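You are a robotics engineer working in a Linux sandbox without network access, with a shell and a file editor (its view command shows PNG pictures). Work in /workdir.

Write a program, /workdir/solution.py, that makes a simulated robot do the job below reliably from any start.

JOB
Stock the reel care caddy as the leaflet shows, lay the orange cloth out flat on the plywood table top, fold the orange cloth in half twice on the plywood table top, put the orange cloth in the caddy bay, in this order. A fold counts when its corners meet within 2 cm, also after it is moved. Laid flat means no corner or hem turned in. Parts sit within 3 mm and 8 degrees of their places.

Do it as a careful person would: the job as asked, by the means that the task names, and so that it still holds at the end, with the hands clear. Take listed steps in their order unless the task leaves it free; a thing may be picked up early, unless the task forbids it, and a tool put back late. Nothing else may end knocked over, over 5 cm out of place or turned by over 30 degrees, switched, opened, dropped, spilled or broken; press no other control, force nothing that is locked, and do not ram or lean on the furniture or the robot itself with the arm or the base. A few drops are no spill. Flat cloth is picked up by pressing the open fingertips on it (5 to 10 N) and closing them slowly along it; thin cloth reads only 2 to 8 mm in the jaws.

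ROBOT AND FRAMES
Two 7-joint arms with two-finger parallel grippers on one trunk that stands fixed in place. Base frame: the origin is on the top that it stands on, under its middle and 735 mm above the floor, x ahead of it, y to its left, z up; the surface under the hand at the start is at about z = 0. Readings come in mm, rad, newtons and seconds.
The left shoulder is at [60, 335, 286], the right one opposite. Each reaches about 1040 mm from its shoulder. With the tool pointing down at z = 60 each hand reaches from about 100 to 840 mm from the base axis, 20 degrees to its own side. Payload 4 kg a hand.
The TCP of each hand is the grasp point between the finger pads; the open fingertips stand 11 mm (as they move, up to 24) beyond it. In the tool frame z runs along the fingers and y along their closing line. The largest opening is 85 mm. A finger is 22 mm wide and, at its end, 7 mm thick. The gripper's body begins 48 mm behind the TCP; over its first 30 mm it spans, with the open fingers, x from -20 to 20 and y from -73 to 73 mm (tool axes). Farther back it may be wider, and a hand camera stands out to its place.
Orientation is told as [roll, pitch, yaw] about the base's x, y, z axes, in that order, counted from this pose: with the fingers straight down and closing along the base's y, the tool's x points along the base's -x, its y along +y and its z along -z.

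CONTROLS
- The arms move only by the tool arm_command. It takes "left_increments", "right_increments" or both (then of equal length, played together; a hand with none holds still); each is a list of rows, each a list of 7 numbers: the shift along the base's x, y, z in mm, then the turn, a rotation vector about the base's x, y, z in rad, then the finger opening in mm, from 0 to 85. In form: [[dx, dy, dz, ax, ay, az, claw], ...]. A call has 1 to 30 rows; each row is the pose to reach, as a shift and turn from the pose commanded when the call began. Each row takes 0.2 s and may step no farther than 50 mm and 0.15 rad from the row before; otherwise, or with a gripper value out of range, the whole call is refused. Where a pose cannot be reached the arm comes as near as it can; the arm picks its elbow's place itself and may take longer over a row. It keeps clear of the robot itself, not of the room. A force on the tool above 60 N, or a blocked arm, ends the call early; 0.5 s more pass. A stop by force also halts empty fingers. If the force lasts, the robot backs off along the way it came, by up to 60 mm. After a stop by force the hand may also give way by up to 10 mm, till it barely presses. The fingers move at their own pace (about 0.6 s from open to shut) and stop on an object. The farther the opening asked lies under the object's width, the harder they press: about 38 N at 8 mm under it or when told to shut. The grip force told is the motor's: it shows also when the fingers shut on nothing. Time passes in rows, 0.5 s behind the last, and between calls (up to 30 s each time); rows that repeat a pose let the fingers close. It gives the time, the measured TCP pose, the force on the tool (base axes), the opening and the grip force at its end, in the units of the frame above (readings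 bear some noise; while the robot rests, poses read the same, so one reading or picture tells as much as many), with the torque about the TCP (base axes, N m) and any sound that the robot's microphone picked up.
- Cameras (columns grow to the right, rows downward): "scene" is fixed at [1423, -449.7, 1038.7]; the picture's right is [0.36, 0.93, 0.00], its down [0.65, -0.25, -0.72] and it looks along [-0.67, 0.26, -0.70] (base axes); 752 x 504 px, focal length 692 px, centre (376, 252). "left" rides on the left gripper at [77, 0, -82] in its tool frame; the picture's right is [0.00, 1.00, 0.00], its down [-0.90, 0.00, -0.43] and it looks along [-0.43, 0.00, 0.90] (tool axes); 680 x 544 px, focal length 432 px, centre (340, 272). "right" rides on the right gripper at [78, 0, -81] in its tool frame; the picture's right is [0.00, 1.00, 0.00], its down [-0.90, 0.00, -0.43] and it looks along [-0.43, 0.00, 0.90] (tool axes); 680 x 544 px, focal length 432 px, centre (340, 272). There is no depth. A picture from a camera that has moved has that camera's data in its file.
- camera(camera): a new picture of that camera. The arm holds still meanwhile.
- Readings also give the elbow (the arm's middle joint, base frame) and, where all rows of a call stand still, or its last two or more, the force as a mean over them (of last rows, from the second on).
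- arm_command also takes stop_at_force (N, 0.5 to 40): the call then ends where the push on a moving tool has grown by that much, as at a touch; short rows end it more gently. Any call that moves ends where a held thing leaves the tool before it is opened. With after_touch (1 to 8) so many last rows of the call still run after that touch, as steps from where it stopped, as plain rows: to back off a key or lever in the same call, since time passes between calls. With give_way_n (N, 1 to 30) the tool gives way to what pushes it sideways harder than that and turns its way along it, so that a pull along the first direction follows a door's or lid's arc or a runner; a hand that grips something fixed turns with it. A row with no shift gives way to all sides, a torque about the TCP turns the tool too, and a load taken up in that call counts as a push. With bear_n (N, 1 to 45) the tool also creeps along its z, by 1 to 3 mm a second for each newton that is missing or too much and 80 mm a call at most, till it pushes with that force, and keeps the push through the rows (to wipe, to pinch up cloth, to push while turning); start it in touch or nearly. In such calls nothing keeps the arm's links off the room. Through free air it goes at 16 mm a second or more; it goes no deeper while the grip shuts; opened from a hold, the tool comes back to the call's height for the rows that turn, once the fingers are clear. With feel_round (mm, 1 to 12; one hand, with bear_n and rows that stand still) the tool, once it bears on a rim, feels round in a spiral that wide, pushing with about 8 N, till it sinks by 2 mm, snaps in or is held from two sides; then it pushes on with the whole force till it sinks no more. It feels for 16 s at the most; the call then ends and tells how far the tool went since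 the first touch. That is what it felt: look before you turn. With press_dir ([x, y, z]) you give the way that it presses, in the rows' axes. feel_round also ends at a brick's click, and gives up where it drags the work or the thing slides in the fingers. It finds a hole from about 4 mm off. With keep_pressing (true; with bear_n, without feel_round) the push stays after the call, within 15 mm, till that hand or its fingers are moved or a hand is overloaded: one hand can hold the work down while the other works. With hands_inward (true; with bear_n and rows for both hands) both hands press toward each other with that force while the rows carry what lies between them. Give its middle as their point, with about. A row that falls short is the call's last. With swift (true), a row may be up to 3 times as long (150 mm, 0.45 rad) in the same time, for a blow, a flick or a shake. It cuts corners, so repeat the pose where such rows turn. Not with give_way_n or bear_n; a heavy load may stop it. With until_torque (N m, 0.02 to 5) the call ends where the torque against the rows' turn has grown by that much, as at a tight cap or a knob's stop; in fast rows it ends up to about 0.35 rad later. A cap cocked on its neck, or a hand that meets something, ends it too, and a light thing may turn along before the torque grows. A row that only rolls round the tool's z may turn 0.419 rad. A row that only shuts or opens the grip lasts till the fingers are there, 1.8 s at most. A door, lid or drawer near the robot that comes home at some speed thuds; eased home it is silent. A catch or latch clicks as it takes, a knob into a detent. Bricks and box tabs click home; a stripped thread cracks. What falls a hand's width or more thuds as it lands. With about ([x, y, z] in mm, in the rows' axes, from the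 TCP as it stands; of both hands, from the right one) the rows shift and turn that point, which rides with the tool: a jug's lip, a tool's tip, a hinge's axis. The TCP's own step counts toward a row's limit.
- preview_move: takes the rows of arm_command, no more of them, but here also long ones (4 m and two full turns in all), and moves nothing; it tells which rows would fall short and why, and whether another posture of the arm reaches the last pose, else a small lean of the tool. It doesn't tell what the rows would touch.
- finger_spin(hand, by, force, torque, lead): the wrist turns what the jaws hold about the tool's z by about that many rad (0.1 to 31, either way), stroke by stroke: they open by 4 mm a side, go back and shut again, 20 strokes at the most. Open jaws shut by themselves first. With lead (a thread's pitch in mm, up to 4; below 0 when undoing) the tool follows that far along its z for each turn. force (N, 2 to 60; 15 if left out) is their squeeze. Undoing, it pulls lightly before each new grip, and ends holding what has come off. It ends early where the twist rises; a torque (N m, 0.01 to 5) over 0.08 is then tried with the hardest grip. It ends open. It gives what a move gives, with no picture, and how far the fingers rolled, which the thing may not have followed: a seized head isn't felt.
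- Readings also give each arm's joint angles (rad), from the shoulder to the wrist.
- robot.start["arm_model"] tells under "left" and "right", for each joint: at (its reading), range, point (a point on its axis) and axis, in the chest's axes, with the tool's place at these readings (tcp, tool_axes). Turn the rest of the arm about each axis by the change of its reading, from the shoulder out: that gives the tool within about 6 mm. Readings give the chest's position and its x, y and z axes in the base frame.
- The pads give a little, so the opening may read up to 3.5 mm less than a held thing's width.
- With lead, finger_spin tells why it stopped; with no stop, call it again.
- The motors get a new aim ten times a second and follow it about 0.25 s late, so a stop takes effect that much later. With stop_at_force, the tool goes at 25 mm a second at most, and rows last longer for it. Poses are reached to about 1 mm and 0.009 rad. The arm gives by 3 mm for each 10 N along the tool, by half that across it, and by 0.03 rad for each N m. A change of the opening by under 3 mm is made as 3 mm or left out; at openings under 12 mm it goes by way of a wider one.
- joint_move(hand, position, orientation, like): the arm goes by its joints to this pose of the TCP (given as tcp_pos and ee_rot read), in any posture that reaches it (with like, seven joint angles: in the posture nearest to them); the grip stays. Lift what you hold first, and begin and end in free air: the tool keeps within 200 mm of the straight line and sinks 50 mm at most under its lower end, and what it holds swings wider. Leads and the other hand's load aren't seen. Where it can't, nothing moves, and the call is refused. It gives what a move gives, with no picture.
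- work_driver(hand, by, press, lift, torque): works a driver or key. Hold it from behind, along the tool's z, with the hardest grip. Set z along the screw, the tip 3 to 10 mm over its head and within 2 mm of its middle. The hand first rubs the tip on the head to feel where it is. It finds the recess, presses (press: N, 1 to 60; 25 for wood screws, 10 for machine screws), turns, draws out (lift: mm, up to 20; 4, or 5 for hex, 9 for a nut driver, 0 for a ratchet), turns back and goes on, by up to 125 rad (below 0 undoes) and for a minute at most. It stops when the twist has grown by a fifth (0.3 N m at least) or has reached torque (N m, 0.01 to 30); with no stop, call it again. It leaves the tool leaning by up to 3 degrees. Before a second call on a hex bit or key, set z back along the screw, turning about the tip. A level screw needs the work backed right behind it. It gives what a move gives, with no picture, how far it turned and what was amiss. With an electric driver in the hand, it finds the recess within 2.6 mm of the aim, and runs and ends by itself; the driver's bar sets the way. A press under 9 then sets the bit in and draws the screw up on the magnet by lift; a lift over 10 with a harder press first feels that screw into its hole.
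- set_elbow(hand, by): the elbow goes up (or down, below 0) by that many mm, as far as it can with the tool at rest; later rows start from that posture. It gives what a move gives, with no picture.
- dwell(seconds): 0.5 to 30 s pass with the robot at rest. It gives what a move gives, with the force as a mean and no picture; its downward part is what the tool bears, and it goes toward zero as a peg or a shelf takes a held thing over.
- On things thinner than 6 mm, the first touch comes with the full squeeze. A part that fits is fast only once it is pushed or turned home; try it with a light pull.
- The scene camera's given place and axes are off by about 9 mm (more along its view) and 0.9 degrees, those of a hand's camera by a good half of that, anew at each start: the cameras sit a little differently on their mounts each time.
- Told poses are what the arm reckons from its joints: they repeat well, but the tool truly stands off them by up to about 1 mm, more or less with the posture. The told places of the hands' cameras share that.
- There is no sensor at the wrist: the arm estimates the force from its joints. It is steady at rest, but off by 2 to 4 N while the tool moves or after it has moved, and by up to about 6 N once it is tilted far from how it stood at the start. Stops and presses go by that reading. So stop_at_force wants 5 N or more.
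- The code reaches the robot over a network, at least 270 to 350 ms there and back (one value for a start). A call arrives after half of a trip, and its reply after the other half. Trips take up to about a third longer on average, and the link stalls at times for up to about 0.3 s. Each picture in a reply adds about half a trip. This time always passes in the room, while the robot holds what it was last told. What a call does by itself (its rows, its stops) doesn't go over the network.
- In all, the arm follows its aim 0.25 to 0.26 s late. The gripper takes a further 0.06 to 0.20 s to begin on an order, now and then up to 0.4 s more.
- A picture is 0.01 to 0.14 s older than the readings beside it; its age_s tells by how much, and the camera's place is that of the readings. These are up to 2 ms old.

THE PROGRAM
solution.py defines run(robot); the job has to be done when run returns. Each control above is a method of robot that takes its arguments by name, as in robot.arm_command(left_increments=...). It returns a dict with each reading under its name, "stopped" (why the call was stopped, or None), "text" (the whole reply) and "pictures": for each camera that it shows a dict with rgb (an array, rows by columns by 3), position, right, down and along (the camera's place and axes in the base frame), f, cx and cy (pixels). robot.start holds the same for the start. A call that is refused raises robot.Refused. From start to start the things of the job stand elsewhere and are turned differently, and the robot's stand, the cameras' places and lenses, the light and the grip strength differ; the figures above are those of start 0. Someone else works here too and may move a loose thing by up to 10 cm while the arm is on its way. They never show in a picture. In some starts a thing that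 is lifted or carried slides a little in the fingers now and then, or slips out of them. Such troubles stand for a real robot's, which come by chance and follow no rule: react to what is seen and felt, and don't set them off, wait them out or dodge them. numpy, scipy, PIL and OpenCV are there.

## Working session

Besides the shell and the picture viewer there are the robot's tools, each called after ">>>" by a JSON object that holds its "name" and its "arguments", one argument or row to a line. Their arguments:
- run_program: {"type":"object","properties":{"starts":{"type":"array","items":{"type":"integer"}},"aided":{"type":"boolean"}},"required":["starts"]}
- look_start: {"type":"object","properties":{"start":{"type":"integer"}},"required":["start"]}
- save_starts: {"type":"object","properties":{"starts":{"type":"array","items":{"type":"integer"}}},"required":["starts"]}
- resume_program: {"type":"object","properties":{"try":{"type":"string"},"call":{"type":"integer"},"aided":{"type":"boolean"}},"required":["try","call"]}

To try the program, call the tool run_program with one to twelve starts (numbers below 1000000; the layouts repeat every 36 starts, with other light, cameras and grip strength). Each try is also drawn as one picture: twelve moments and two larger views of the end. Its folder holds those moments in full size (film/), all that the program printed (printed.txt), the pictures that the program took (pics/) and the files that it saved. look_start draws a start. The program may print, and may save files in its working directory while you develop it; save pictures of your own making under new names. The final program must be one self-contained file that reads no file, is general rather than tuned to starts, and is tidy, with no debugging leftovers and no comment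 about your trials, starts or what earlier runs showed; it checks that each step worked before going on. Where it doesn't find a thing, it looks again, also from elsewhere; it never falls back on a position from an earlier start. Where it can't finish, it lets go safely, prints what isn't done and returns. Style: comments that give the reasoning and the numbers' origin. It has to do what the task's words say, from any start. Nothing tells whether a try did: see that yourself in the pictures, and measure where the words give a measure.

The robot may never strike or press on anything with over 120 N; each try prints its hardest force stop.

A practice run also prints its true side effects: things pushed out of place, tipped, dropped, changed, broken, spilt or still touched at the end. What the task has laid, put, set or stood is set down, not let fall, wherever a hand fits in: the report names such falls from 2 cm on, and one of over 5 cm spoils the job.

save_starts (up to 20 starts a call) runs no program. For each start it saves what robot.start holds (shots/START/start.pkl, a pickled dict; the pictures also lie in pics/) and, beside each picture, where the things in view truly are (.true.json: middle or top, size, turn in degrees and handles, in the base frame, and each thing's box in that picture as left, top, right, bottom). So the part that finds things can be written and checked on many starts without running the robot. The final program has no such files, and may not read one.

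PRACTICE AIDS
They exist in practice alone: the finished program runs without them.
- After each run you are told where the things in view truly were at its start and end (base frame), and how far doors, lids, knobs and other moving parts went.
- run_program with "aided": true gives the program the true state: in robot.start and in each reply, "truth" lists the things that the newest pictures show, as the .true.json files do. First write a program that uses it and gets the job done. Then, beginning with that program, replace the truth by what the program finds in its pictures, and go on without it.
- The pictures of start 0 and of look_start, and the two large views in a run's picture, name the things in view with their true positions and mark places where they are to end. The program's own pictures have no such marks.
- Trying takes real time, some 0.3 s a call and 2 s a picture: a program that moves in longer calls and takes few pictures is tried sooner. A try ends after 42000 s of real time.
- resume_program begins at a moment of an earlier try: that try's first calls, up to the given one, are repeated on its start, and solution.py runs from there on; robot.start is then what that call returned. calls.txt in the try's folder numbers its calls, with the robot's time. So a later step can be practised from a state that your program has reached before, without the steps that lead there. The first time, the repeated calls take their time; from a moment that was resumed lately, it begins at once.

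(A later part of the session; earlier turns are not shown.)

```bash
cd /workdir; cat src/80_cloth* src/90_run*
```

```text
# ------------------------------------------------------------------ handling the cloth

V = dict(bonus=lambda a, b: 0, offset=45, flip=-6, wipe=True, first=40.0, carry_wipe=False, carry_flip=1.0)


class Folding:
    """Spreads the cloth, folds it twice and lays it in the bay."""

    def __init__(self, rig, bench):
        self.rig, self.bench = rig, bench
        self.spot, self.lane = None, None    # where the cloth was last seen or laid
        self.chance = np.random.default_rng(0)
        self.lanes = {
            SPREAD: Lanes(bench, SPREAD, lambda lane: least_cost(
                fold_pinches(bench, laid_quad(lane, SPREAD), FIRST_FOLD))),
            FIRST_FOLD: Lanes(bench, FIRST_FOLD, lambda lane: least_cost(
                fold_pinches(bench, laid_quad(lane, FIRST_FOLD), SECOND_FOLD))),
            SECOND_FOLD: Lanes(bench, SECOND_FOLD, lambda lane: least_cost(
                carry_plans(bench, laid_quad(lane, SECOND_FOLD), lane.trail, list(bay_lanes(bench)))))}

    def alone(self, hand, goal):
        """One hand goes to the goal, the other out of its way."""
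        return travel_both(self.rig, self.bench, {hand: goal, other(hand): parking(other(hand))})

    def look_at(self, spot, height):
        hand = nearer_hand(spot)
        for height in range(height, 601, 40):
            pose = overlook(hand, spot, height)
            if pose is not None and self.bench.clearance(hand, pose) > 15 and self.alone(hand, pose):
                return see_cloth(self.rig.look(hand), self.bench, hand, spot)
        return None

    def look(self, height=520):
        """Look down on the cloth till a picture shows all of it; search the table if need be."""
        spots = [to_base(self.bench.frame(), (u, v, 0)) for u, v in
                 ((380, 0), (380, -250), (380, 250), (0, -250), (-380, 0))]
        spots = [self.spot] * (self.spot is not None) + spots
        for _ in range(9):
            outline = self.look_at(spots.pop(0), height) if spots else None
            if outline is not None:
                self.spot = outline.centre
                if outline.whole:
                    return outline
                spots.insert(0, outline.centre)
            height = 600
        raise Trouble("the cloth wasn't found")

    def holding(self, hand):
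        return self.rig.opening[hand] == 0 and self.rig.width(hand) > 1.1

    def bear(self, changes, force, steps):
        """Press the fingertips on the table while each hand goes to its (opening, shift)."""
        ways = {}
        for hand, (opening, shift) in changes.items():
            here = self.rig.pose(hand)
            ways[hand] = [here] * 7    # the push takes over a second to build up
            for share in np.minimum(np.arange(1, steps + 3) / steps, 1):
                pose = changed(here, opening=here[6] + (opening - here[6]) * share, by=shift * share)
                ways[hand].append(changed(pose, by=UP * (tip_drop(pose) - tip_drop(here))))
        self.rig.move(ways, bear_n=force, press_dir=[0, 0, -1])

    def sideways(self, poses, share):
        """For each hand that share of its opening, along its jaws and toward the other hand."""
        middle = np.mean([pose[:3] for pose in poses.values()], 0)
        jaws = {hand: at(axes_of(pose)[:, 1], 0) for hand, pose in poses.items()}
        return {hand: jaws[hand] * (jaws[hand] @ unit(at(middle - pose[:3], 0))) * share
                for hand, pose in poses.items()}

    def pinch(self, poses):
        """Press the open fingertips on the cloth and close them slowly; gives the hold or None."""
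        rig = self.rig
        hover = {hand: reaching(hand, changed(pose, by=70 * UP)) for hand, pose in poses.items()}
        if not travel_both(rig, self.bench, {hand: hover.get(hand, parking(hand)) for hand in HANDS}):
            return None
        for up, step in ((22, 45), (5, 8)):
            rig.move({hand: [changed(pose, by=up * UP)] for hand, pose in poses.items()}, step)
        # The cloth between two hands can't stretch: the inner fingertips stay where they are.
        opening = max(pose[6] for pose in poses.values())
        shifts = self.sideways(poses, opening / 2)
        self.bear({hand: (0, shifts[hand]) for hand in poses}, 8, int(opening / 8))
        hold = Hold({hand: rig.pose(hand) for hand in poses})
        rig.move({hand: [changed(rig.pose(hand), by=12 * UP)] for hand in poses})
        if all(map(self.holding, poses)):
            return hold
        self.smooth_out(poses, opening)
        return None

    def withdraw(self, hands, opening, away=np.zeros(3)):
        rig = self.rig
        rig.move({hand: [changed(rig.pose(hand), opening=opening)] * 2
                  + [reaching(hand, changed(rig.pose(hand), opening=opening, by=by))
                     for by in (away + 15 * UP, away + 100 * UP)] for hand in hands}, 25)

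    def smooth_out(self, hands, opening):
        """Undo the pinches: the fingertips press on the cloth as they open, and pull it flat."""
        rig = self.rig
        rig.move({hand: [changed(rig.pose(hand), by=-8 * UP)] for hand in hands}, 8)
        shifts = self.sideways({hand: rig.pose(hand) for hand in hands}, -opening / 2)
        self.bear({hand: (opening, shifts[hand]) for hand in hands}, 5, 6)
        self.withdraw(hands, opening)

    def carry(self, hold, places, step=22.0, **options):
        """Move the hold through these (middle, heading) places."""
        stations = [hold.poses(*place) for place in places]
        for _ in range(3):   # a hand that loses the cloth stops the call
            if not self.rig.move({hand: [poses[hand] for poses in stations] for hand in hold.hands},
                                 step, **options) or options:
                break
            here = self.rig.pose(hold.hands[0])
            nearest = np.argmin([dist(poses[hold.hands[0]][:3], here[:3]) for poses in stations])
            stations = stations[min(nearest + 1, len(stations) - 1):]
        hold.middle, hold.heading = places[-1]

    def stretch(self, hold):
        """Move the hands apart till the cloth between them is taut."""
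        rig, along, widest = self.rig, toward(hold.heading), 1.3 * SIDE
        left, right = hold.hands
        for _ in range(8):
            hold.span = widest
            self.carry(hold, [(hold.middle, hold.heading)], stop_at_force=6)
            hold.span = dist(*(fingertip(rig.pose(hand)) for hand in hold.hands))
            pull = (rig.force(left) - rig.force(right)) @ along / 2
            if pull > 2.5 or hold.span > widest - 5 or not all(map(self.holding, hold.hands)):
                break
        hold.span -= 4 + 2 * max(pull, 0)   # the arms give by about 1 mm a newton each
        print("NOTE stretch", round(hold.span), round(pull, 1))

    def lay(self, hold, way, lane, drape):
        """Follow the way that Hold.way_to gave, or its end; its last five places are the lane."""
        self.carry(hold, way[:-4])
        self.rig.wait(0.5)   # till it hangs still
        self.carry(hold, way[-4:], step=18)
        self.spot, self.lane = laid_quad(lane, drape).mean(0), lane

    def spread_plans(self, outline, flip):
        """Ways to hang the cloth from two tips, best first: neighbouring true corners are best.
        flip is the merit of laying it with its other face up."""
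        pairs = []
        for a, b in itertools.combinations(outline.corners(), 2):
            apart = dist(a.point, b.point) / SIDE
            merit = a.score + b.score + 0.7 * min(apart, 1) - 8 * max(apart - 1.03, 0) + V["bonus"](a, b)
            pairs += [(self.chance.normal(0, 0.05) - merit, a, b)] * (apart > 0.4)
        plans = []
        for flaw, a, b in cheapest(pairs):
            if plans and flaw + 0.15 > least_cost(cheapest(plans)):
                break
            # A pinch close to a true corner would leave it creased.
            offset = V["offset"] if dist(a.point, b.point) > 0.85 * SIDE else 25
            ends = [corner_spots(outline, a, b.point, offset), corner_spots(outline, b, a.point, offset)]
            for cost, poses in itertools.islice(pinch_pairs(self.bench, ends, SPREAD.opening), 2):
                hold = Hold(poses)
                across = toward(hold.heading + np.pi / 2)
                body = np.clip((outline.centre - hold.middle) @ across / 80, -1, 1)
                hold.span = max(hold.span, 220)

                def turns_over(lane):
                    return -body * (lane.trail @ toward(lane.heading + np.pi / 2))

                extra, lane, way = self.lanes[SPREAD].best(
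                    hold, lambda lane: abs(flip) - flip * turns_over(lane))
                if lane:
                    plans.append((flaw + 0.1 * (cost + 0.5 * extra), poses, lane, way, turns_over(lane)))
        return cheapest(plans)

    def spread(self, outline, flip):
        plans = self.spread_plans(outline, flip)
        if not plans:
            return self.drag(outline)
        _, poses, lane, way, turned_over = plans[0]
        print("NOTE spread", round(_, 2), [(fingertip(q)[:2].round(), round(np.degrees(wrap(q[3] - Hold(poses).heading - np.pi / 2, np.pi)))) for q in poses.values()], lane, "over %.1f" % turned_over)
        hold = self.pinch(poses)
        if hold is None:
            return
        easiest = min(range(2, len(way) - 4), key=lambda k: max(
            dist(way[k][0], shoulder) for shoulder in SHOULDER.values()))
        self.carry(hold, way[:easiest + 1])
        if all(map(self.holding, HANDS)):
            self.stretch(hold)
        self.lay(hold, way[easiest:], lane, SPREAD)
        if turned_over > 0.3:
            self.withdraw(HANDS, 16, -30 * lane.trail)   # brushes the held hem forward
        else:
            self.smooth_out(HANDS, SPREAD.opening + 8)

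    def drag(self, outline):
        """With one hand, hang the cloth from a tip and lay it where both arms reach it."""
        options = [(cost - 3 * corner.score, hand, pose) for corner in outline.corners() for hand in HANDS
                   for cost, pose in pinch_poses(self.bench, hand, corner_spots(
                       outline, corner, outline.centre, 15), SPREAD.opening)[:2]]
        for _, hand, pose in cheapest(options, 8):
            _, lane, way = self.lanes[SPREAD].best(Hold({hand: pose}))
            if lane:
                print("NOTE drag", hand, pose, lane)
                hold = self.pinch({hand: pose})
                if hold:
                    self.lay(hold, way, lane, SPREAD)
                    self.withdraw([hand], SPREAD.opening)
                return
        raise Trouble("the cloth lies where no hand can pinch it")

    def sweep(self, point, lack):
        """Brush what is turned over there outward with the shut fingertips, and press it flat."""
        rig, out, options = self.rig, unit(lack), []
        ends = [point - lack * 2 - out * 30, point - out * 9]
        for hand, turned, far, tilt in itertools.product(HANDS, (0, -1, 1), np.arange(0, 1, 0.1), (0, 0.3)):
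            lean = outward(hand, point) * far + out * tilt
            poses = [touching(at(p, 0), heading(outward(hand, point)) + turned, lean, 0) for p in ends]
            if all(workable(self.bench, {hand: changed(pose, by=UP * up)}, 2)
                   for pose in poses for up in (0, 40)):
                options.append((far + tilt + 0.1 * abs(turned), hand, poses))
        for _, hand, (first, last) in cheapest(options, 1):
            if self.alone(hand, changed(first, by=40 * UP)):
                rig.go(hand, changed(first, by=6 * UP), changed(last, by=4 * UP), step=12)
                self.bear({hand: (0, out * 4)}, 5, 1)
                rig.go(hand, changed(rig.pose(hand), by=40 * UP))

    def tidy(self, outline):
        """Turn out the corners and hems of cloth that is nearly flat; gives its outline once it
        lies flat, else None."""
        doubtful = None
        # A crease springs back to 55 degrees when ironed, which leaves a corner 8 mm short.
        for allowed in (7, 12, 12):
            square = outline.square(self.front())
            if square is None:
                return None
            faults = [(point, outline.lack_at(point)) for a, b in zip(square, np.roll(square, 1, 0))
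                      for point in np.linspace(a, b, 5)[1:-1]]
            faults = [fault for fault in faults if np.linalg.norm(fault[1]) > 12]
            # Seen aslant a raised corner seems to lie flat, so look at each from straight above.
            for corner in square:
                if doubtful is None or any(dist(corner, point) < 100 for point, _ in doubtful):
                    lack = (self.look_at(corner, 220) or outline).lack_at(corner)
                    print("NOTE corner", corner[:2].round(), "lack %.0f overview %.0f" % (np.linalg.norm(lack), np.linalg.norm(outline.lack_at(corner))))
                    faults += [(corner, lack)] * int(np.linalg.norm(lack) > allowed)
            if not faults:
                return outline
            if doubtful and (allowed == 12 and sum(np.linalg.norm(lack) for _, lack in faults)
                             > sum(np.linalg.norm(lack) for _, lack in doubtful) - 8):
                return None
            for fault in faults:
                print("NOTE sweep", fault[0][:2].round(), fault[1][:2].round())
                self.sweep(*fault)
            outline, doubtful = self.look(), faults
        return None

    def fold(self, outline, drape):
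        """Lift the cloth by the line that halves it, so that it hangs double, and lay it down."""
        plans = []
        for cost, poses in fold_pinches(self.bench, outline.quad(), drape, 3):
            extra, lane, way = self.lanes[drape].best(Hold(poses))
            plans += [(cost + extra, poses, lane, way)] * bool(lane)
        for cost, poses, lane, way in cheapest(plans, 1):
            print("NOTE fold", round(cost, 2), [q.round(2).tolist() for q in poses.values()], lane)
            if drape == FIRST_FOLD and V["first"] != drape.opening:
                poses = {h: touching(at(fingertip(q), 0), q[3], q[4:6], V["first"]) for h, q in poses.items()}
            hold = self.pinch(poses)
            if hold:
                self.lay(hold, way, lane, drape)
                self.withdraw(HANDS, drape.opening / 2, -12 * lane.trail)
                return True
        return False

    def stow(self, outline, lanes):
        for _, poses, lane, way in carry_plans(self.bench, outline.quad(), self.lane.trail, lanes)[:1]:
            print("NOTE stow", round(_, 2), [q.round(2).tolist() for q in poses.values()], lane)
            hold = self.pinch(poses)
            if hold:
                self.lay(hold, way, lane, CARRY)
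                if V["carry_wipe"]:
                    self.smooth_out(poses, 70)
                else:
                    self.withdraw(poses, 60)
                return True
        return False

    def flatten(self):
        """Spread the cloth till it lies flat; gives its outline then."""
        for _ in range(12):
            outline = self.look()
            nearly = outline.square(self.front()) is not None
            flat = self.tidy(outline)
            if flat:
                return flat
            # What brushing doesn't turn out is tucked under, and must be brought to the top.
            self.spread(self.look() if nearly else outline, 6.0 if nearly else V["flip"])
        raise Trouble("the cloth doesn't lie flat")

    def front(self):
        return -self.lane.trail if self.lane else UP
def run(robot):
    rig = Rig(robot)
    bench = survey(rig)
    Stocking(rig, bench).stock()
    for hand in HANDS:
        park(rig, bench, hand)
```

```bash
cd /workdir; cat src/50_bench* dev/hook.py dev/x7.py dev/build.sh
```

```text
# --------------------------------------------------------------------------- the bench

# The hand as balls in the tool frame (x, y, z, radius): knuckles, body, camera, wrist.
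HAND_BALLS = np.array([[0, 0, -8, 16], [0, 38, -50, 28], [0, -38, -50, 28], [-12, 0, -100, 45],
                       [75, 0, -97, 32], [55, 22, -152, 35], [55, -22, -152, 35],
                       [0, 0, -160, 48], [0, 0, -230, 52], [0, 0, -310, 66]], float)
UPPER_ARM, FOREARM = 421.0, 314.0
LEAFLET_HEIGHT, LEAFLET_SLOPE = 265.0, np.radians(60)
TALLEST = 95.0          # top of the tallest container in the caddy
WALLS = np.array([at(-CADDY_HALF, 0), at(CADDY_HALF, RACK_Z)])
RACK = np.array([[HOLE_U[0] - 20, HOLE_V - 20, 0], [HOLE_U[-1] + 8, HOLE_V + 20, TALLEST]])
CELL = 5.0


def forearm_of(hand, wrist):
    """From the wrist to the elbow, with the elbow up."""
    span, along = min(dist(wrist, SHOULDER[hand]), LONGEST), unit(wrist - SHOULDER[hand])
    back = (span ** 2 + FOREARM ** 2 - UPPER_ARM ** 2) / (2 * span)
    return unit(UP - along * along[2]) * np.sqrt(max(FOREARM ** 2 - back ** 2, 0)) - along * back


def can_take(hand, pose):
    """Whether the pose is in reach, with the last two joints well off their stops."""
    fingers = axes_of(pose)[:, 2]
    wrist = pose[:3] - WRIST_BACK * fingers
    return bool(SHORTEST <= dist(wrist, SHOULDER[hand]) <= LONGEST + 1
                and np.hypot(*(wrist - SHOULDER[hand])[:2]) > 160
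                and np.hypot(*wrist[:2]) > 150                         # off the trunk
                and unit(forearm_of(hand, wrist)) @ fingers < 0.25     # a bend under 105 degrees
                and abs(wrap(pose[3] - heading(outward(hand, pose)))) < 2.0)


def arm_balls(hand, pose):
    """Centres and radii of balls that enclose the hand and the forearm, out to the elbow."""
    centres = pose[:3] + HAND_BALLS[:, :3] @ axes_of(pose).T
    forearm = centres[-1] + np.outer([0.25, 0.5, 0.75, 1], forearm_of(hand, centres[-1]))
    return np.vstack([centres, forearm]), np.append(HAND_BALLS[:, 3], [55.0] * 4)


def gap_between(poses):
    """The least distance between the two arms at these poses."""
    def whole_arm(hand):
        centres, radii = arm_balls(hand, poses[hand])
        upper = centres[-1] + np.outer([0.2, 0.4, 0.6, 0.8, 1], SHOULDER[hand] - centres[-1])
        return np.vstack([centres, upper]), np.append(radii, [65.0] * 5)

    (a, ra), (b, rb) = map(whole_arm, HANDS)
    return (np.linalg.norm(a[:, None] - b, axis=2) - ra[:, None] - rb).min()


def outside_box(points, low, high):
    return np.linalg.norm(np.maximum(np.maximum(low - points, points - high), 0), axis=-1)


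class Bench:
    """What the pictures have shown of the table: caddy, leaflet and the free top."""

    def __init__(self):
        self.caddy = {}       # by hand: each arm's reckoning is about 1 mm off the other's
        self.white = {}       # by hand: the labels' colour in that camera
        self.cells = grid((500, -100), (750, 850), CELL, 0)
        self.top = np.zeros(self.cells.shape[:2], bool)
        self.room = None      # distance of each cell from the border of the free top
        self.leaflet = None   # its two ends in u and its foot in v

    def frame(self):
        return np.mean(list(self.caddy.values()), 0)

    def add_view(self, hand, view):
        """Plywood and cloth are warmer than the labels; the floor and the leaflet are not."""
        pixels = view.project(self.cells)
        tones = cv2.GaussianBlur(view.sample(view.tones(self.white[hand]), pixels), (0, 0), 1)
        warm = (tones[..., 0] + tones[..., 1] > 0.13) & (tones[..., 2] > -1.3) & view.sees(pixels)
        warm = cv2.morphologyEx(warm.astype(np.uint8), cv2.MORPH_OPEN, np.ones((5, 5), np.uint8))
        labels = cv2.connectedComponents(warm, connectivity=4)[1]
        self.top |= (labels == np.bincount(labels[warm > 0], minlength=1).argmax()) & (warm > 0)
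        local = from_base(self.frame(), self.cells)[..., :2]
        caddy = (np.abs(local) < CADDY_HALF).all(-1)
        free = binary_fill_holes(self.top | caddy) & ~caddy
        self.room = CELL * (distance_transform_edt(free) - distance_transform_edt(~free))
        # The leaflet is what covers the top behind the rack; its ends are sought from outside.
        def first_covered(u, v):
            line = np.column_stack(np.broadcast_arrays(u, v, 0))
            return line[(self.room_at(to_base(self.frame(), line)) < 0).argmax()]

        foot = min(first_covered(u, np.arange(150, 400, CELL))[1] for u in (-80, -40, 0, 40))
        ends = [first_covered(side * np.arange(400, 0, -CELL), foot + 60)[0] for side in (-1, 1)]
        self.leaflet = (*ends, foot - 15)   # it may stand a little askew

    def shift_caddy(self, hand, pose):
        change = pose - self.caddy[hand]
        self.caddy = {hand: old + change for hand, old in self.caddy.items()}

    def check_caddy(self, hand, view):
        """Correct the caddy's pose by a few mm from a close view; False if it isn't there."""
        share, pose, _ = fit_rack(view, self.caddy[hand])
        if share > 0.1:
            self.shift_caddy(hand, pose)
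        return share > 0.1

    def follow_caddy(self, hand, view):
        """Find the caddy anew in a view from above: it stands loose, and someone may move it."""
        for half, spread in ((180, 0.05), (300, 0.6)):
            share, pose, _ = refind_rack(view, self.caddy[hand], half, spread)
            if share > 0.4:
                self.shift_caddy(hand, pose)
                return True
        return False

    def room_at(self, points):
        """How far these points lie inside the free top; below zero outside it."""
        index = (np.asarray(points)[..., 1::-1] - self.cells[0, 0, 1::-1]) / CELL
        room = map_coordinates(self.room, index.reshape(-1, 2).T, order=1, mode="nearest")
        return room.reshape(index.shape[:-1])

    def cloth_room(self, points):
        """The same for the cloth, which also keeps off the robot's feet."""
        feet = [np.linalg.norm((points - foot)[..., :2], axis=-1) for foot in SHOULDER.values()]
        return np.minimum.reduce([self.room_at(points), points[..., 0] - 120, *np.subtract(feet, 130)])

    def off_caddy(self, points):
        return outside_box(from_base(self.frame(), points) * [1, 1, 0], *WALLS)

    def over_tall_things(self, points):
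        """Whether cloth that hangs at these points would brush the rack or the leaflet."""
        local = from_base(self.frame(), points) * [1, 1, 0]
        first, last, foot = self.leaflet
        return min(outside_box(local, *box).min()
                   for box in (RACK, ([first, foot, 0], [last, foot + 250, 0]))) < 10

    def clearance(self, hand, pose, tallest_in_bay=0.0):
        """How far the arm keeps off the caddy, what stands in it and the leaflet."""
        centres, radii = arm_balls(hand, pose)
        local = from_base(self.frame(), centres)
        u, v, z = local.T
        first, last, foot = self.leaflet or (-400, 400, CADDY_HALF[1])
        face = (foot - v) * np.sin(LEAFLET_SLOPE) + z * np.cos(LEAFLET_SLOPE)
        aside = np.maximum(first - u, u - last)
        front = np.maximum(face, z - LEAFLET_HEIGHT)
        leaflet = np.where((aside > 0) & (front > 0), np.hypot(aside, front),
                           np.maximum(aside, front))
        walls = outside_box(local, WALLS[0], at(WALLS[1], max(RACK_Z, tallest_in_bay)))
        return (np.minimum.reduce([leaflet, walls, outside_box(local, *RACK)]) - radii).min()


def route(bench, hand, start, goal, lowest):
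    """Up, across and down to the goal, crossing no lower than lowest and clear of the bench."""
    for z in np.arange(lowest, 451, 30):
        ends = [reaching(hand, changed(pose, z=max(pose[2], z))) for pose in (start, goal)]
        ends[0][3] = ends[1][3] + wrap(ends[0][3] - ends[1][3])
        if all(bench.clearance(hand, pose, TALLEST) > 15 for pose in np.linspace(*ends, 12)[1:-1]):
            break
    return [changed(ends[0], opening=start[6]), ends[1], goal]


def travel(rig, bench, hand, goal, lowest=130.0):
    return rig.go(hand, *route(bench, hand, rig.pose(hand), goal, lowest))


def travel_both(rig, bench, goals):
    """Bring both hands to their goals: at once, in turn, or with one parked meanwhile."""
    def ways(plan):
        now = {hand: rig.pose(hand) for hand in HANDS}
        for stage in plan:
            yield {hand: unwound(hand, [now[hand], *(route(bench, hand, now[hand], stage[hand], 130)
                                                     if hand in stage else [now[hand]] * 3)])
                   for hand in HANDS}
            now.update(stage)

    def gap(plan):
        return min(gap_between({hand: way[k] + t * (way[k + 1] - way[k]) for hand, way in stage.items()})
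                   for stage in ways(plan) for k in range(3) for t in (0.2, 0.4, 0.6, 0.8))

    in_turn = [[{hand: goals[hand]} for hand in order] for order in (HANDS, HANDS[::-1])]
    plans = [[goals], *in_turn, *([{hand: parking(hand) for hand in plan[1]}, *plan] for plan in in_turn)]
    for stage in list(ways(next((plan for plan in plans if gap(plan) > 5), max(plans[1:], key=gap)))):
        moving = {hand: way[1:] for hand, way in stage.items() if np.ptp(way, axis=0).max() > 0.01}
        if moving:
            rig.move(moving)
    return all(dist(rig.pose(hand)[:3], goals[hand][:3]) < 10 for hand in HANDS)


def park(rig, bench, hand):
    if dist(rig.pose(hand)[:3], parking(hand)[:3]) > 20:
        travel(rig, bench, hand, parking(hand))


def above(hand, p, turned=0.0):
    """Fingers down over the point, the camera turned by so much from the far side."""
    return reaching(hand, pose_at(p, heading(outward(hand, p)) + turned))


def find_caddy(rig, bench, hand):
    """Look over the table, spot by spot, till the rack shows; gives the caddy's rough pose."""
    for spot in ((400, -80), (400, 200), (400, -380), (700, 150), (700, -300)):
        pose = overlook(hand, spot, 560)
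        if pose is None:
            continue
        travel(rig, bench, hand, pose) if bench.caddy else rig.go(hand, pose)
        view = rig.look(hand)
        share, caddy, edges = fit_rack(
            view, find_rack(view, spot, 450, np.radians(np.arange(0, 360, 3)))[1], True)
        if share > 0.45:
            return caddy, (view, edges)
    raise Trouble("the caddy wasn't found")


def calibrate(rig, bench, hand):
    """Find the caddy, and from views of its rack the camera's true mount.

    Turning the hand tells the mount's shift from the caddy's, moving it tells their turns apart.
    """
    caddy, overview = find_caddy(rig, bench, hand)
    sightings = [overview]
    for u, z, turned in ((70, 260, -1.2), (0, 320, 0), (-70, 240, 1.2), (-60, 300, 0.6),
                         (60, 260, -0.6), (0, 250, 0)):
        rig.go(hand, above(hand, to_base(caddy, (u, 60, z)), turned))
        rig.wait(0.5)
        view = rig.look(hand)
        share, _, edges = refind_rack(view, caddy, 180, 0.05, True)
        if share > 0.45:
            sightings.append((view, edges))
        if len(sightings) >= 4:
            pose, mount, misfits = fit_mount(sightings, caddy)
            if max(misfits) < 0.5:   # pixels
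                rig.mount[hand], bench.caddy[hand] = mount, pose
                bench.white[hand] = label_white(overview[0].place(mount), pose)
                bench.add_view(hand, overview[0])
                return
            del sightings[int(np.argmax(misfits))]
    raise Trouble(f"the {hand} camera couldn't be calibrated on the caddy")


def nearer_hand(p):
    return min(HANDS, key=lambda hand: dist(p[:2], SHOULDER[hand][:2]))


def other(hand):
    return HANDS[hand == "left"]


def survey(rig):
    """Calibrate both cameras and map the table round the caddy."""
    bench = Bench()
    rig.move({hand: [changed(rig.pose(hand), z=450)] for hand in HANDS})
    for hand in HANDS:
        rig.unwind(hand)
    for hand in HANDS:
        calibrate(rig, bench, hand)
        for u, v in itertools.product((-400, 400), (-170, 170)):
            spot = to_base(bench.caddy[hand], (u, v, 0))
            pose = overlook(hand, spot, 600)
            if spot[0] > 250 and nearer_hand(spot) == hand and pose is not None:
                travel(rig, bench, hand, pose)
                bench.add_view(hand, rig.look(hand))
        park(rig, bench, hand)
    return bench




# ======================= dev harness
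import sys, os, time, pickle, traceback
np.set_printoptions(precision=2, suppress=True, linewidth=200)
class _Proxy:
    def __init__(s, robot):
        s.r, s.start, s.Refused, s.n, s.np, s.t0 = robot, robot.start, robot.Refused, 0, 0, time.time(); s.truth = {}
        s.keep(robot.start)
    def keep(s, rep):
        for t in rep.get('truth') or []: s.truth[t['name']] = t
    def __getattr__(s, name):
        f = getattr(s.r, name)
        def call(**kw):
            s.n += 1
            try: rep = f(**kw)
            except s.Refused as e:
                print('  #REFUSED', name, e); s.n -= 1; raise
            s.keep(rep)
            if name == 'camera':
                cam = kw['camera']; s.last = rep['pictures'][cam]; pic = dict(s.last); s.np += 1
                pic['truth'] = rep.get('truth'); pic['cam'] = cam; pic['read'] = {k: v for k, v in rep.items() if k not in ('pictures', 'truth')}
                pic['rgb'] = cv2.imencode('.jpg', np.ascontiguousarray(pic['rgb']), [1, 97, cv2.IMWRITE_JPEG_SAMPLING_FACTOR, 0x111111])[1]
                pickle.dump(pic, open('c%03d.pkl' % s.n, 'wb')); print('  #%d picture %s' % (s.n, cam))
            elif name != 'preview_move':
                hands = [h for h in HANDS if h + '_increments' in kw or kw.get('hand') == h] or []
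                opts = {k: v for k, v in kw.items() if 'increments' not in k and k not in ('hand', 'position', 'orientation', 'like')}
                o = '  #%d %.0fs/%.0fr %s %s' % (s.n, rep.get('clock', 0), time.time() - s.t0, name if name != 'arm_command' else '', opts or '')
                for h in hands:
                    o += ' | %s %s F%s w%.1f g%.0f q3,5,6,7 %s ez%d' % (h[0], np.round(rep[h + '_tcp_pos'], 1), np.round(rep[h + '_force']).astype(int), rep[h + '_gripper_width'], rep[h + '_grip_force'], np.round(np.array(rep[h + '_joint angles'])[[2, 4, 5, 6]], 1), rep[h + '_elbow'][2])
                if rep.get('stopped'): o += ' STOP: ' + rep['stopped'][:110]
                for l in rep.get('text', '').split('\n'):
                    if any(w in l.lower() for w in ('sound', 'heard', 'thud', 'short', 'felt', 'note')): o += ' TXT: ' + l[:160]
                print(o)
            return rep
        return call
_run = run
def run(robot):
    global PROXY
    out = sys.stdout; sys.stdout = open('log.txt', 'w', buffering=1); PROXY = _Proxy(robot)
    try: (dev_run if 'dev_run' in globals() else _run)(PROXY)
    except Exception:
        traceback.print_exc(file=sys.stdout); print(traceback.format_exc()[-300:], file=out)
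    sys.stdout = out
def save_state(rig, bench, name='state.pkl'):
    pickle.dump(dict(mount=rig.mount, bench=vars(bench)), open(name, 'wb'))
def load_state(rig, path):
    d = pickle.load(open(path, 'rb')); rig.mount = d['mount']; bench = Bench(); vars(bench).update(d['bench']); return bench
_survey = survey
def survey(rig):
    bench = _survey(rig); save_state(rig, bench)
    print('survey', bench.caddy, bench.leaflet, rig.mount)
    return bench
def _show(x):
    if isinstance(x, Sighting): return 'S(%s %s %.2f)' % (np.round(x.foot, 1), np.round(x.axis, 2), x.score)
    if isinstance(x, Part): return x.name
    if isinstance(x, (float, np.floating)): return '%.2f' % x
    if isinstance(x, (tuple, list)): return '(' + ', '.join(map(_show, x[:6])) + ')'
    if isinstance(x, np.ndarray): return str(np.round(x, 2)) if x.size < 13 else 'arr'
    if isinstance(x, (str, int, bool, np.bool_, type(None))): return str(x)
    return '.'
def trace(owner, name, args=True):
    f = owner[name] if isinstance(owner, dict) else getattr(owner, name)
    def g(*a, **k):
        t = time.process_time(); r = f(*a, **k)
        print('%s(%s) -> %s [%.1fs]' % (name, ', '.join(x for x in map(_show, a) if x not in ('.', 'arr')) if args else '', _show(r), time.process_time() - t)); return r
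    owner.__setitem__(name, g) if isinstance(owner, dict) else setattr(owner, name, g)
for _n in ('find_in_grip', 'fit_freely', 'find_standing', 'find_lying', 'in_its_hole'): trace(globals(), _n)
for _n in ('take', 'insert', 'stand_at'): trace(Stocking, _n)
_fr = fit_rack
def fit_rack(view, pose, free_height=False):
    r = _fr(view, pose, free_height); print('fit_rack %.2f' % r[0], np.round((r[1] - pose) * [1, 1, 100], 2)); return r
import json
def ev(kind, **k):
    print('EV', json.dumps(dict(kind=kind, n=PROXY.n, t=round(RIG.read['clock']), **k), default=lambda x: np.round(x, 2).tolist()))
def cloth_now():
    t = PROXY.truth.get('orange cloth') or {}
    return dict(own=t.get('own_corners'), open=t.get('lies_open'), top=t.get('top_z'))
def own(): return np.array(cloth_now()['own'])
def quick_start(robot, run='009'):
    start = int(os.getcwd().split('start')[-1]); rig = Rig(robot); bench = load_state(rig, f'/workdir/runs/{run}_start{start}/state.pkl'); save_state(rig, bench)
    rig.move({hand: [changed(rig.pose(hand), z=450)] for hand in HANDS})
    for hand in HANDS: rig.unwind(hand)
    return start, rig, bench
class TimeUp(Exception): pass
LIMIT = 540
_look = Folding.look
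def look(self, *a, **k):
    ol = _look(self, *a, **k); ev('look', area=ol.area / SIDE ** 2, quad=ol.quad()[:, :2], **cloth_now()); return ol
Folding.look = look
_spread = Folding.spread
def spread(self, outline, flip):
    if RIG.read['clock'] > LIMIT - 110: raise TimeUp()
    ev('spread', flip=flip, offset=V['offset']); _spread(self, outline, flip)
Folding.spread = spread
def bonus(a, b):
    D = [np.linalg.norm(own()[:, :2] - c.point[:2], axis=1) for c in (a, b)]; t = [max(0, 1 - d.min() / 35) for d in D]
    return 0.8 * sum(t) + 0.8 * min(t) * ((D[0].argmin() - D[1].argmin()) % 2 * 2 - 1)
def truly_flat():
    o = own(); return np.linalg.norm(o - np.roll(o, 1, 0), axis=1).min() > 288 and cloth_now()['open'] >= 0.945 and o[:, 2].max() < 19
_tidy = Folding.tidy
def tidy(self, outline):
    if truly_flat(): return outline
    if RIG.read['clock'] > LIMIT - 110: raise TimeUp()
    r = _tidy(self, outline); ev('tidied', says=bool(r), truly=bool(truly_flat())); return r
Folding.tidy = tidy
def lay(self, hold, way, lane, drape):
    self.carry(hold, way[:-4])
    if drape == SPREAD: self.rig.wait(0.5)
    else:
        for h in hold.hands: self.rig.look(h)
        ev('hang', trail=lane.trail, w=[RIG.width(h) for h in hold.hands], **cloth_now())
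    self.carry(hold, way[-4:], step=18)
    self.spot, self.lane = laid_quad(lane, drape).mean(0), lane
Folding.lay = lay
def report(F, tag, size=(SIDE / 2, SIDE / 2), height=280):
    ol = F.look(height); ev(tag, excess=ol.excess(*size), trail=F.lane.trail, **cloth_now()); return ol
def jog(F, ol, kind):
    rig, bench, quad = F.rig, F.bench, ol.quad(); k = np.linalg.norm(quad - own().mean(0), axis=1).argmin(); O = at(quad[k], 0)
    d = unit(unit(quad[k - 1] - quad[k]) + unit(quad[(k + 1) % 4] - quad[k])); options = []; gather = 'gather' in kind
    first, last = O - d * 6, O + d * (30 if gather else 25)
    for hand, back, lean in itertools.product(HANDS, (0, np.pi), (0.05, 0.2, 0.35, 0.5, -0.1)):
        a, b = (touching(p - UP, heading(d) + back, -d * lean, w) for p, w in ((first, 64), (last, 0 if gather else 22)))
        if not all(workable(bench, {hand: changed(q, by=UP * up)}, 2) for q in (a, b) for up in (0, 50)): continue
        cost = abs(lean - 0.1) + (lean < 0) + 0.05 * abs(wrap(a[3] - heading(outward(hand, O))))
        if 'H' not in kind: options.append((cost, hand, a, b, None)); continue
        o = other(hand); spot = O + d * 135
        for way, l, tw in itertools.product(np.radians(np.arange(0, 360, 30)), (0.2, 0.4, 0.6, 0.75), (0, -1.2, 1.2)):
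            h = touching(at(spot, 4), heading(outward(o, spot)) + tw, toward(way) * l, 0)
            if toward(way) @ d < 0.3 and workable(bench, {hand: b, o: h}, 2) and gap_between({hand: a, o: h}) > 6: options.append((cost + l + 0.05 * abs(tw), hand, a, b, h))
    if not options: print('NOTE no jog', kind); return False
    _, hand, a, b, h = cheapest(options)[0]; print('NOTE jog', kind, hand, a, b, h); poses = {hand: a}
    if h is not None: poses[other(hand)] = h
    hover = {k: reaching(k, changed(p, by=70 * UP)) for k, p in poses.items()}
    if not travel_both(rig, bench, {k: hover.get(k, parking(k)) for k in HANDS}): print('NOTE no travel'); return False
    rig.move({k: [changed(p, by=20 * UP), changed(p, by=10 * UP), changed(p, by=4 * UP)] for k, p in poses.items()})
    F.bear({k: (b[6], at(last - first, 0)) if k == hand else (0, np.zeros(3)) for k in poses}, 5, 9); print('NOTE jog width', rig.width(hand))
    rig.go(hand, changed(rig.pose(hand), opening=30, by=6 * UP), changed(rig.pose(hand), opening=30, by=8 * UP - 6 * d), changed(rig.pose(hand), opening=30, by=12 * UP - 25 * d), step=15)
    rig.move({k: [reaching(k, changed(rig.pose(k), by=80 * UP))] for k in poses}); return True
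def transfer(F, ol, kind):
    rig, bench, quad, trail = F.rig, F.bench, ol.quad(), F.lane.trail
    a, b = sorted(quad, key=lambda c: c @ trail)[:2]; along = unit(at(b - a, 0)); across = np.cross(along, UP); across *= np.sign(across @ trail); mid = at((a + b) / 2, 0) + across * 20
    if '2' in kind: grips = list(itertools.islice(pinch_pairs(bench, [[Spot(0, mid + along * s * 54, heading(across))] for s in (-1, 1)], 70), 4))
    else: grips = [(c, {h: p}) for h in HANDS for c, p in pinch_poses(bench, h, [Spot(0, mid, heading(across))], 70)[:3]]
    plans = []; L = F.lanes[SECOND_FOLD]
    for cost, poses in grips:
        hold = Hold(poses); side = np.sign(across @ toward(hold.heading + np.pi / 2))
        extra, lane, way = L.best(hold, lambda lane: 20 * (side * (lane.trail @ toward(lane.heading + np.pi / 2)) < 0))
        plans += [(cost + extra, poses, lane, way)] * bool(lane)
    if not plans: print('NOTE no transfer', kind); return False
    cost, poses, lane, way = cheapest(plans)[0]; print('NOTE transfer', kind, round(cost, 1), [q.round(2).tolist() for q in poses.values()], lane)
    hover = {k: reaching(k, changed(p, by=70 * UP)) for k, p in poses.items()}
    if not travel_both(rig, bench, {k: hover.get(k, parking(k)) for k in HANDS}): print('NOTE no travel'); return False
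    up = 7 * UP
    def shut(p, w): q = changed(p, opening=w); return changed(q, by=up + UP * (tip_drop(q) - tip_drop(p)))
    rig.move({k: [changed(p, by=25 * UP), shut(p, 70)] + [shut(p, w) for w in (60, 50, 40, 30, 20, 10, 0, 0)] for k, p in poses.items()})
    hold = Hold({k: rig.pose(k) for k in poses}); print('NOTE grip', [rig.width(k) for k in poses])
    if not all(map(F.holding, poses)): F.withdraw(poses, 50); return False
    F.lay(hold, way, lane, SECOND_FOLD); F.withdraw(poses, 42, -12 * lane.trail); return True
def stock_test(robot):
    rig = Rig(robot); bench = survey(rig); Stocking(rig, bench).stock()
    for hand in HANDS: park(rig, bench, hand)
def dev_run(robot):
    global RIG
    if int(os.getcwd().split('start')[-1]) >= 36: return stock_test(robot)
    start, rig, bench = quick_start(robot); RIG = rig; k = [0, 1, 2, 3, 4, 5, 6, 7, 15, 24, 31, 33].index(start)
    F = Folding(rig, bench); V.update(bonus=bonus, offset=(28, 54)[k % 2], first=(40.0, 70.0)[k // 2 % 2])
    ops = (['notchH', 'T1', 'notch', 'T2', 'gatherH', 'T1'], ['T2', 'notchH', 'T1', 'gatherH', 'T2', 'notch'], ['T1', 'notch', 'T2', 'notchH', 'T1', 'gatherH'])[k % 3]
    try:
        for cycle in range(3):
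            ev('cycle', offset=V['offset'], first=V['first']); ol = F.flatten(); ev('flat')
            if not F.fold(ol, FIRST_FOLD): print('NOTE no fold1'); continue
            ol = report(F, 'fold1', (SIDE, SIDE / 2), 360)
            if np.abs(ol.excess(SIDE, SIDE / 2)).max() > 40 or not F.fold(ol, SECOND_FOLD): print('NOTE no fold2'); continue
            ol = report(F, 'fold2')
            for op in ops:
                if RIG.read['clock'] > LIMIT - 20 or np.ptp(own(), axis=0).max() > 90: break
                if (transfer if op[0] == 'T' else jog)(F, ol, op): ol = report(F, op)
            if RIG.read['clock'] > LIMIT - 250: break
    except TimeUp: pass
#!/bin/bash
# build.sh [dev experiment file]: without 'final', the dev harness is appended
cd /workdir
if [ "$1" == final ]; then cat src/*.py > solution.py; else cat src/*.py dev/hook.py $@ > solution.py; fi
python3 -c "import solution" && rm -rf __pycache__ && wc -l solution.py
```

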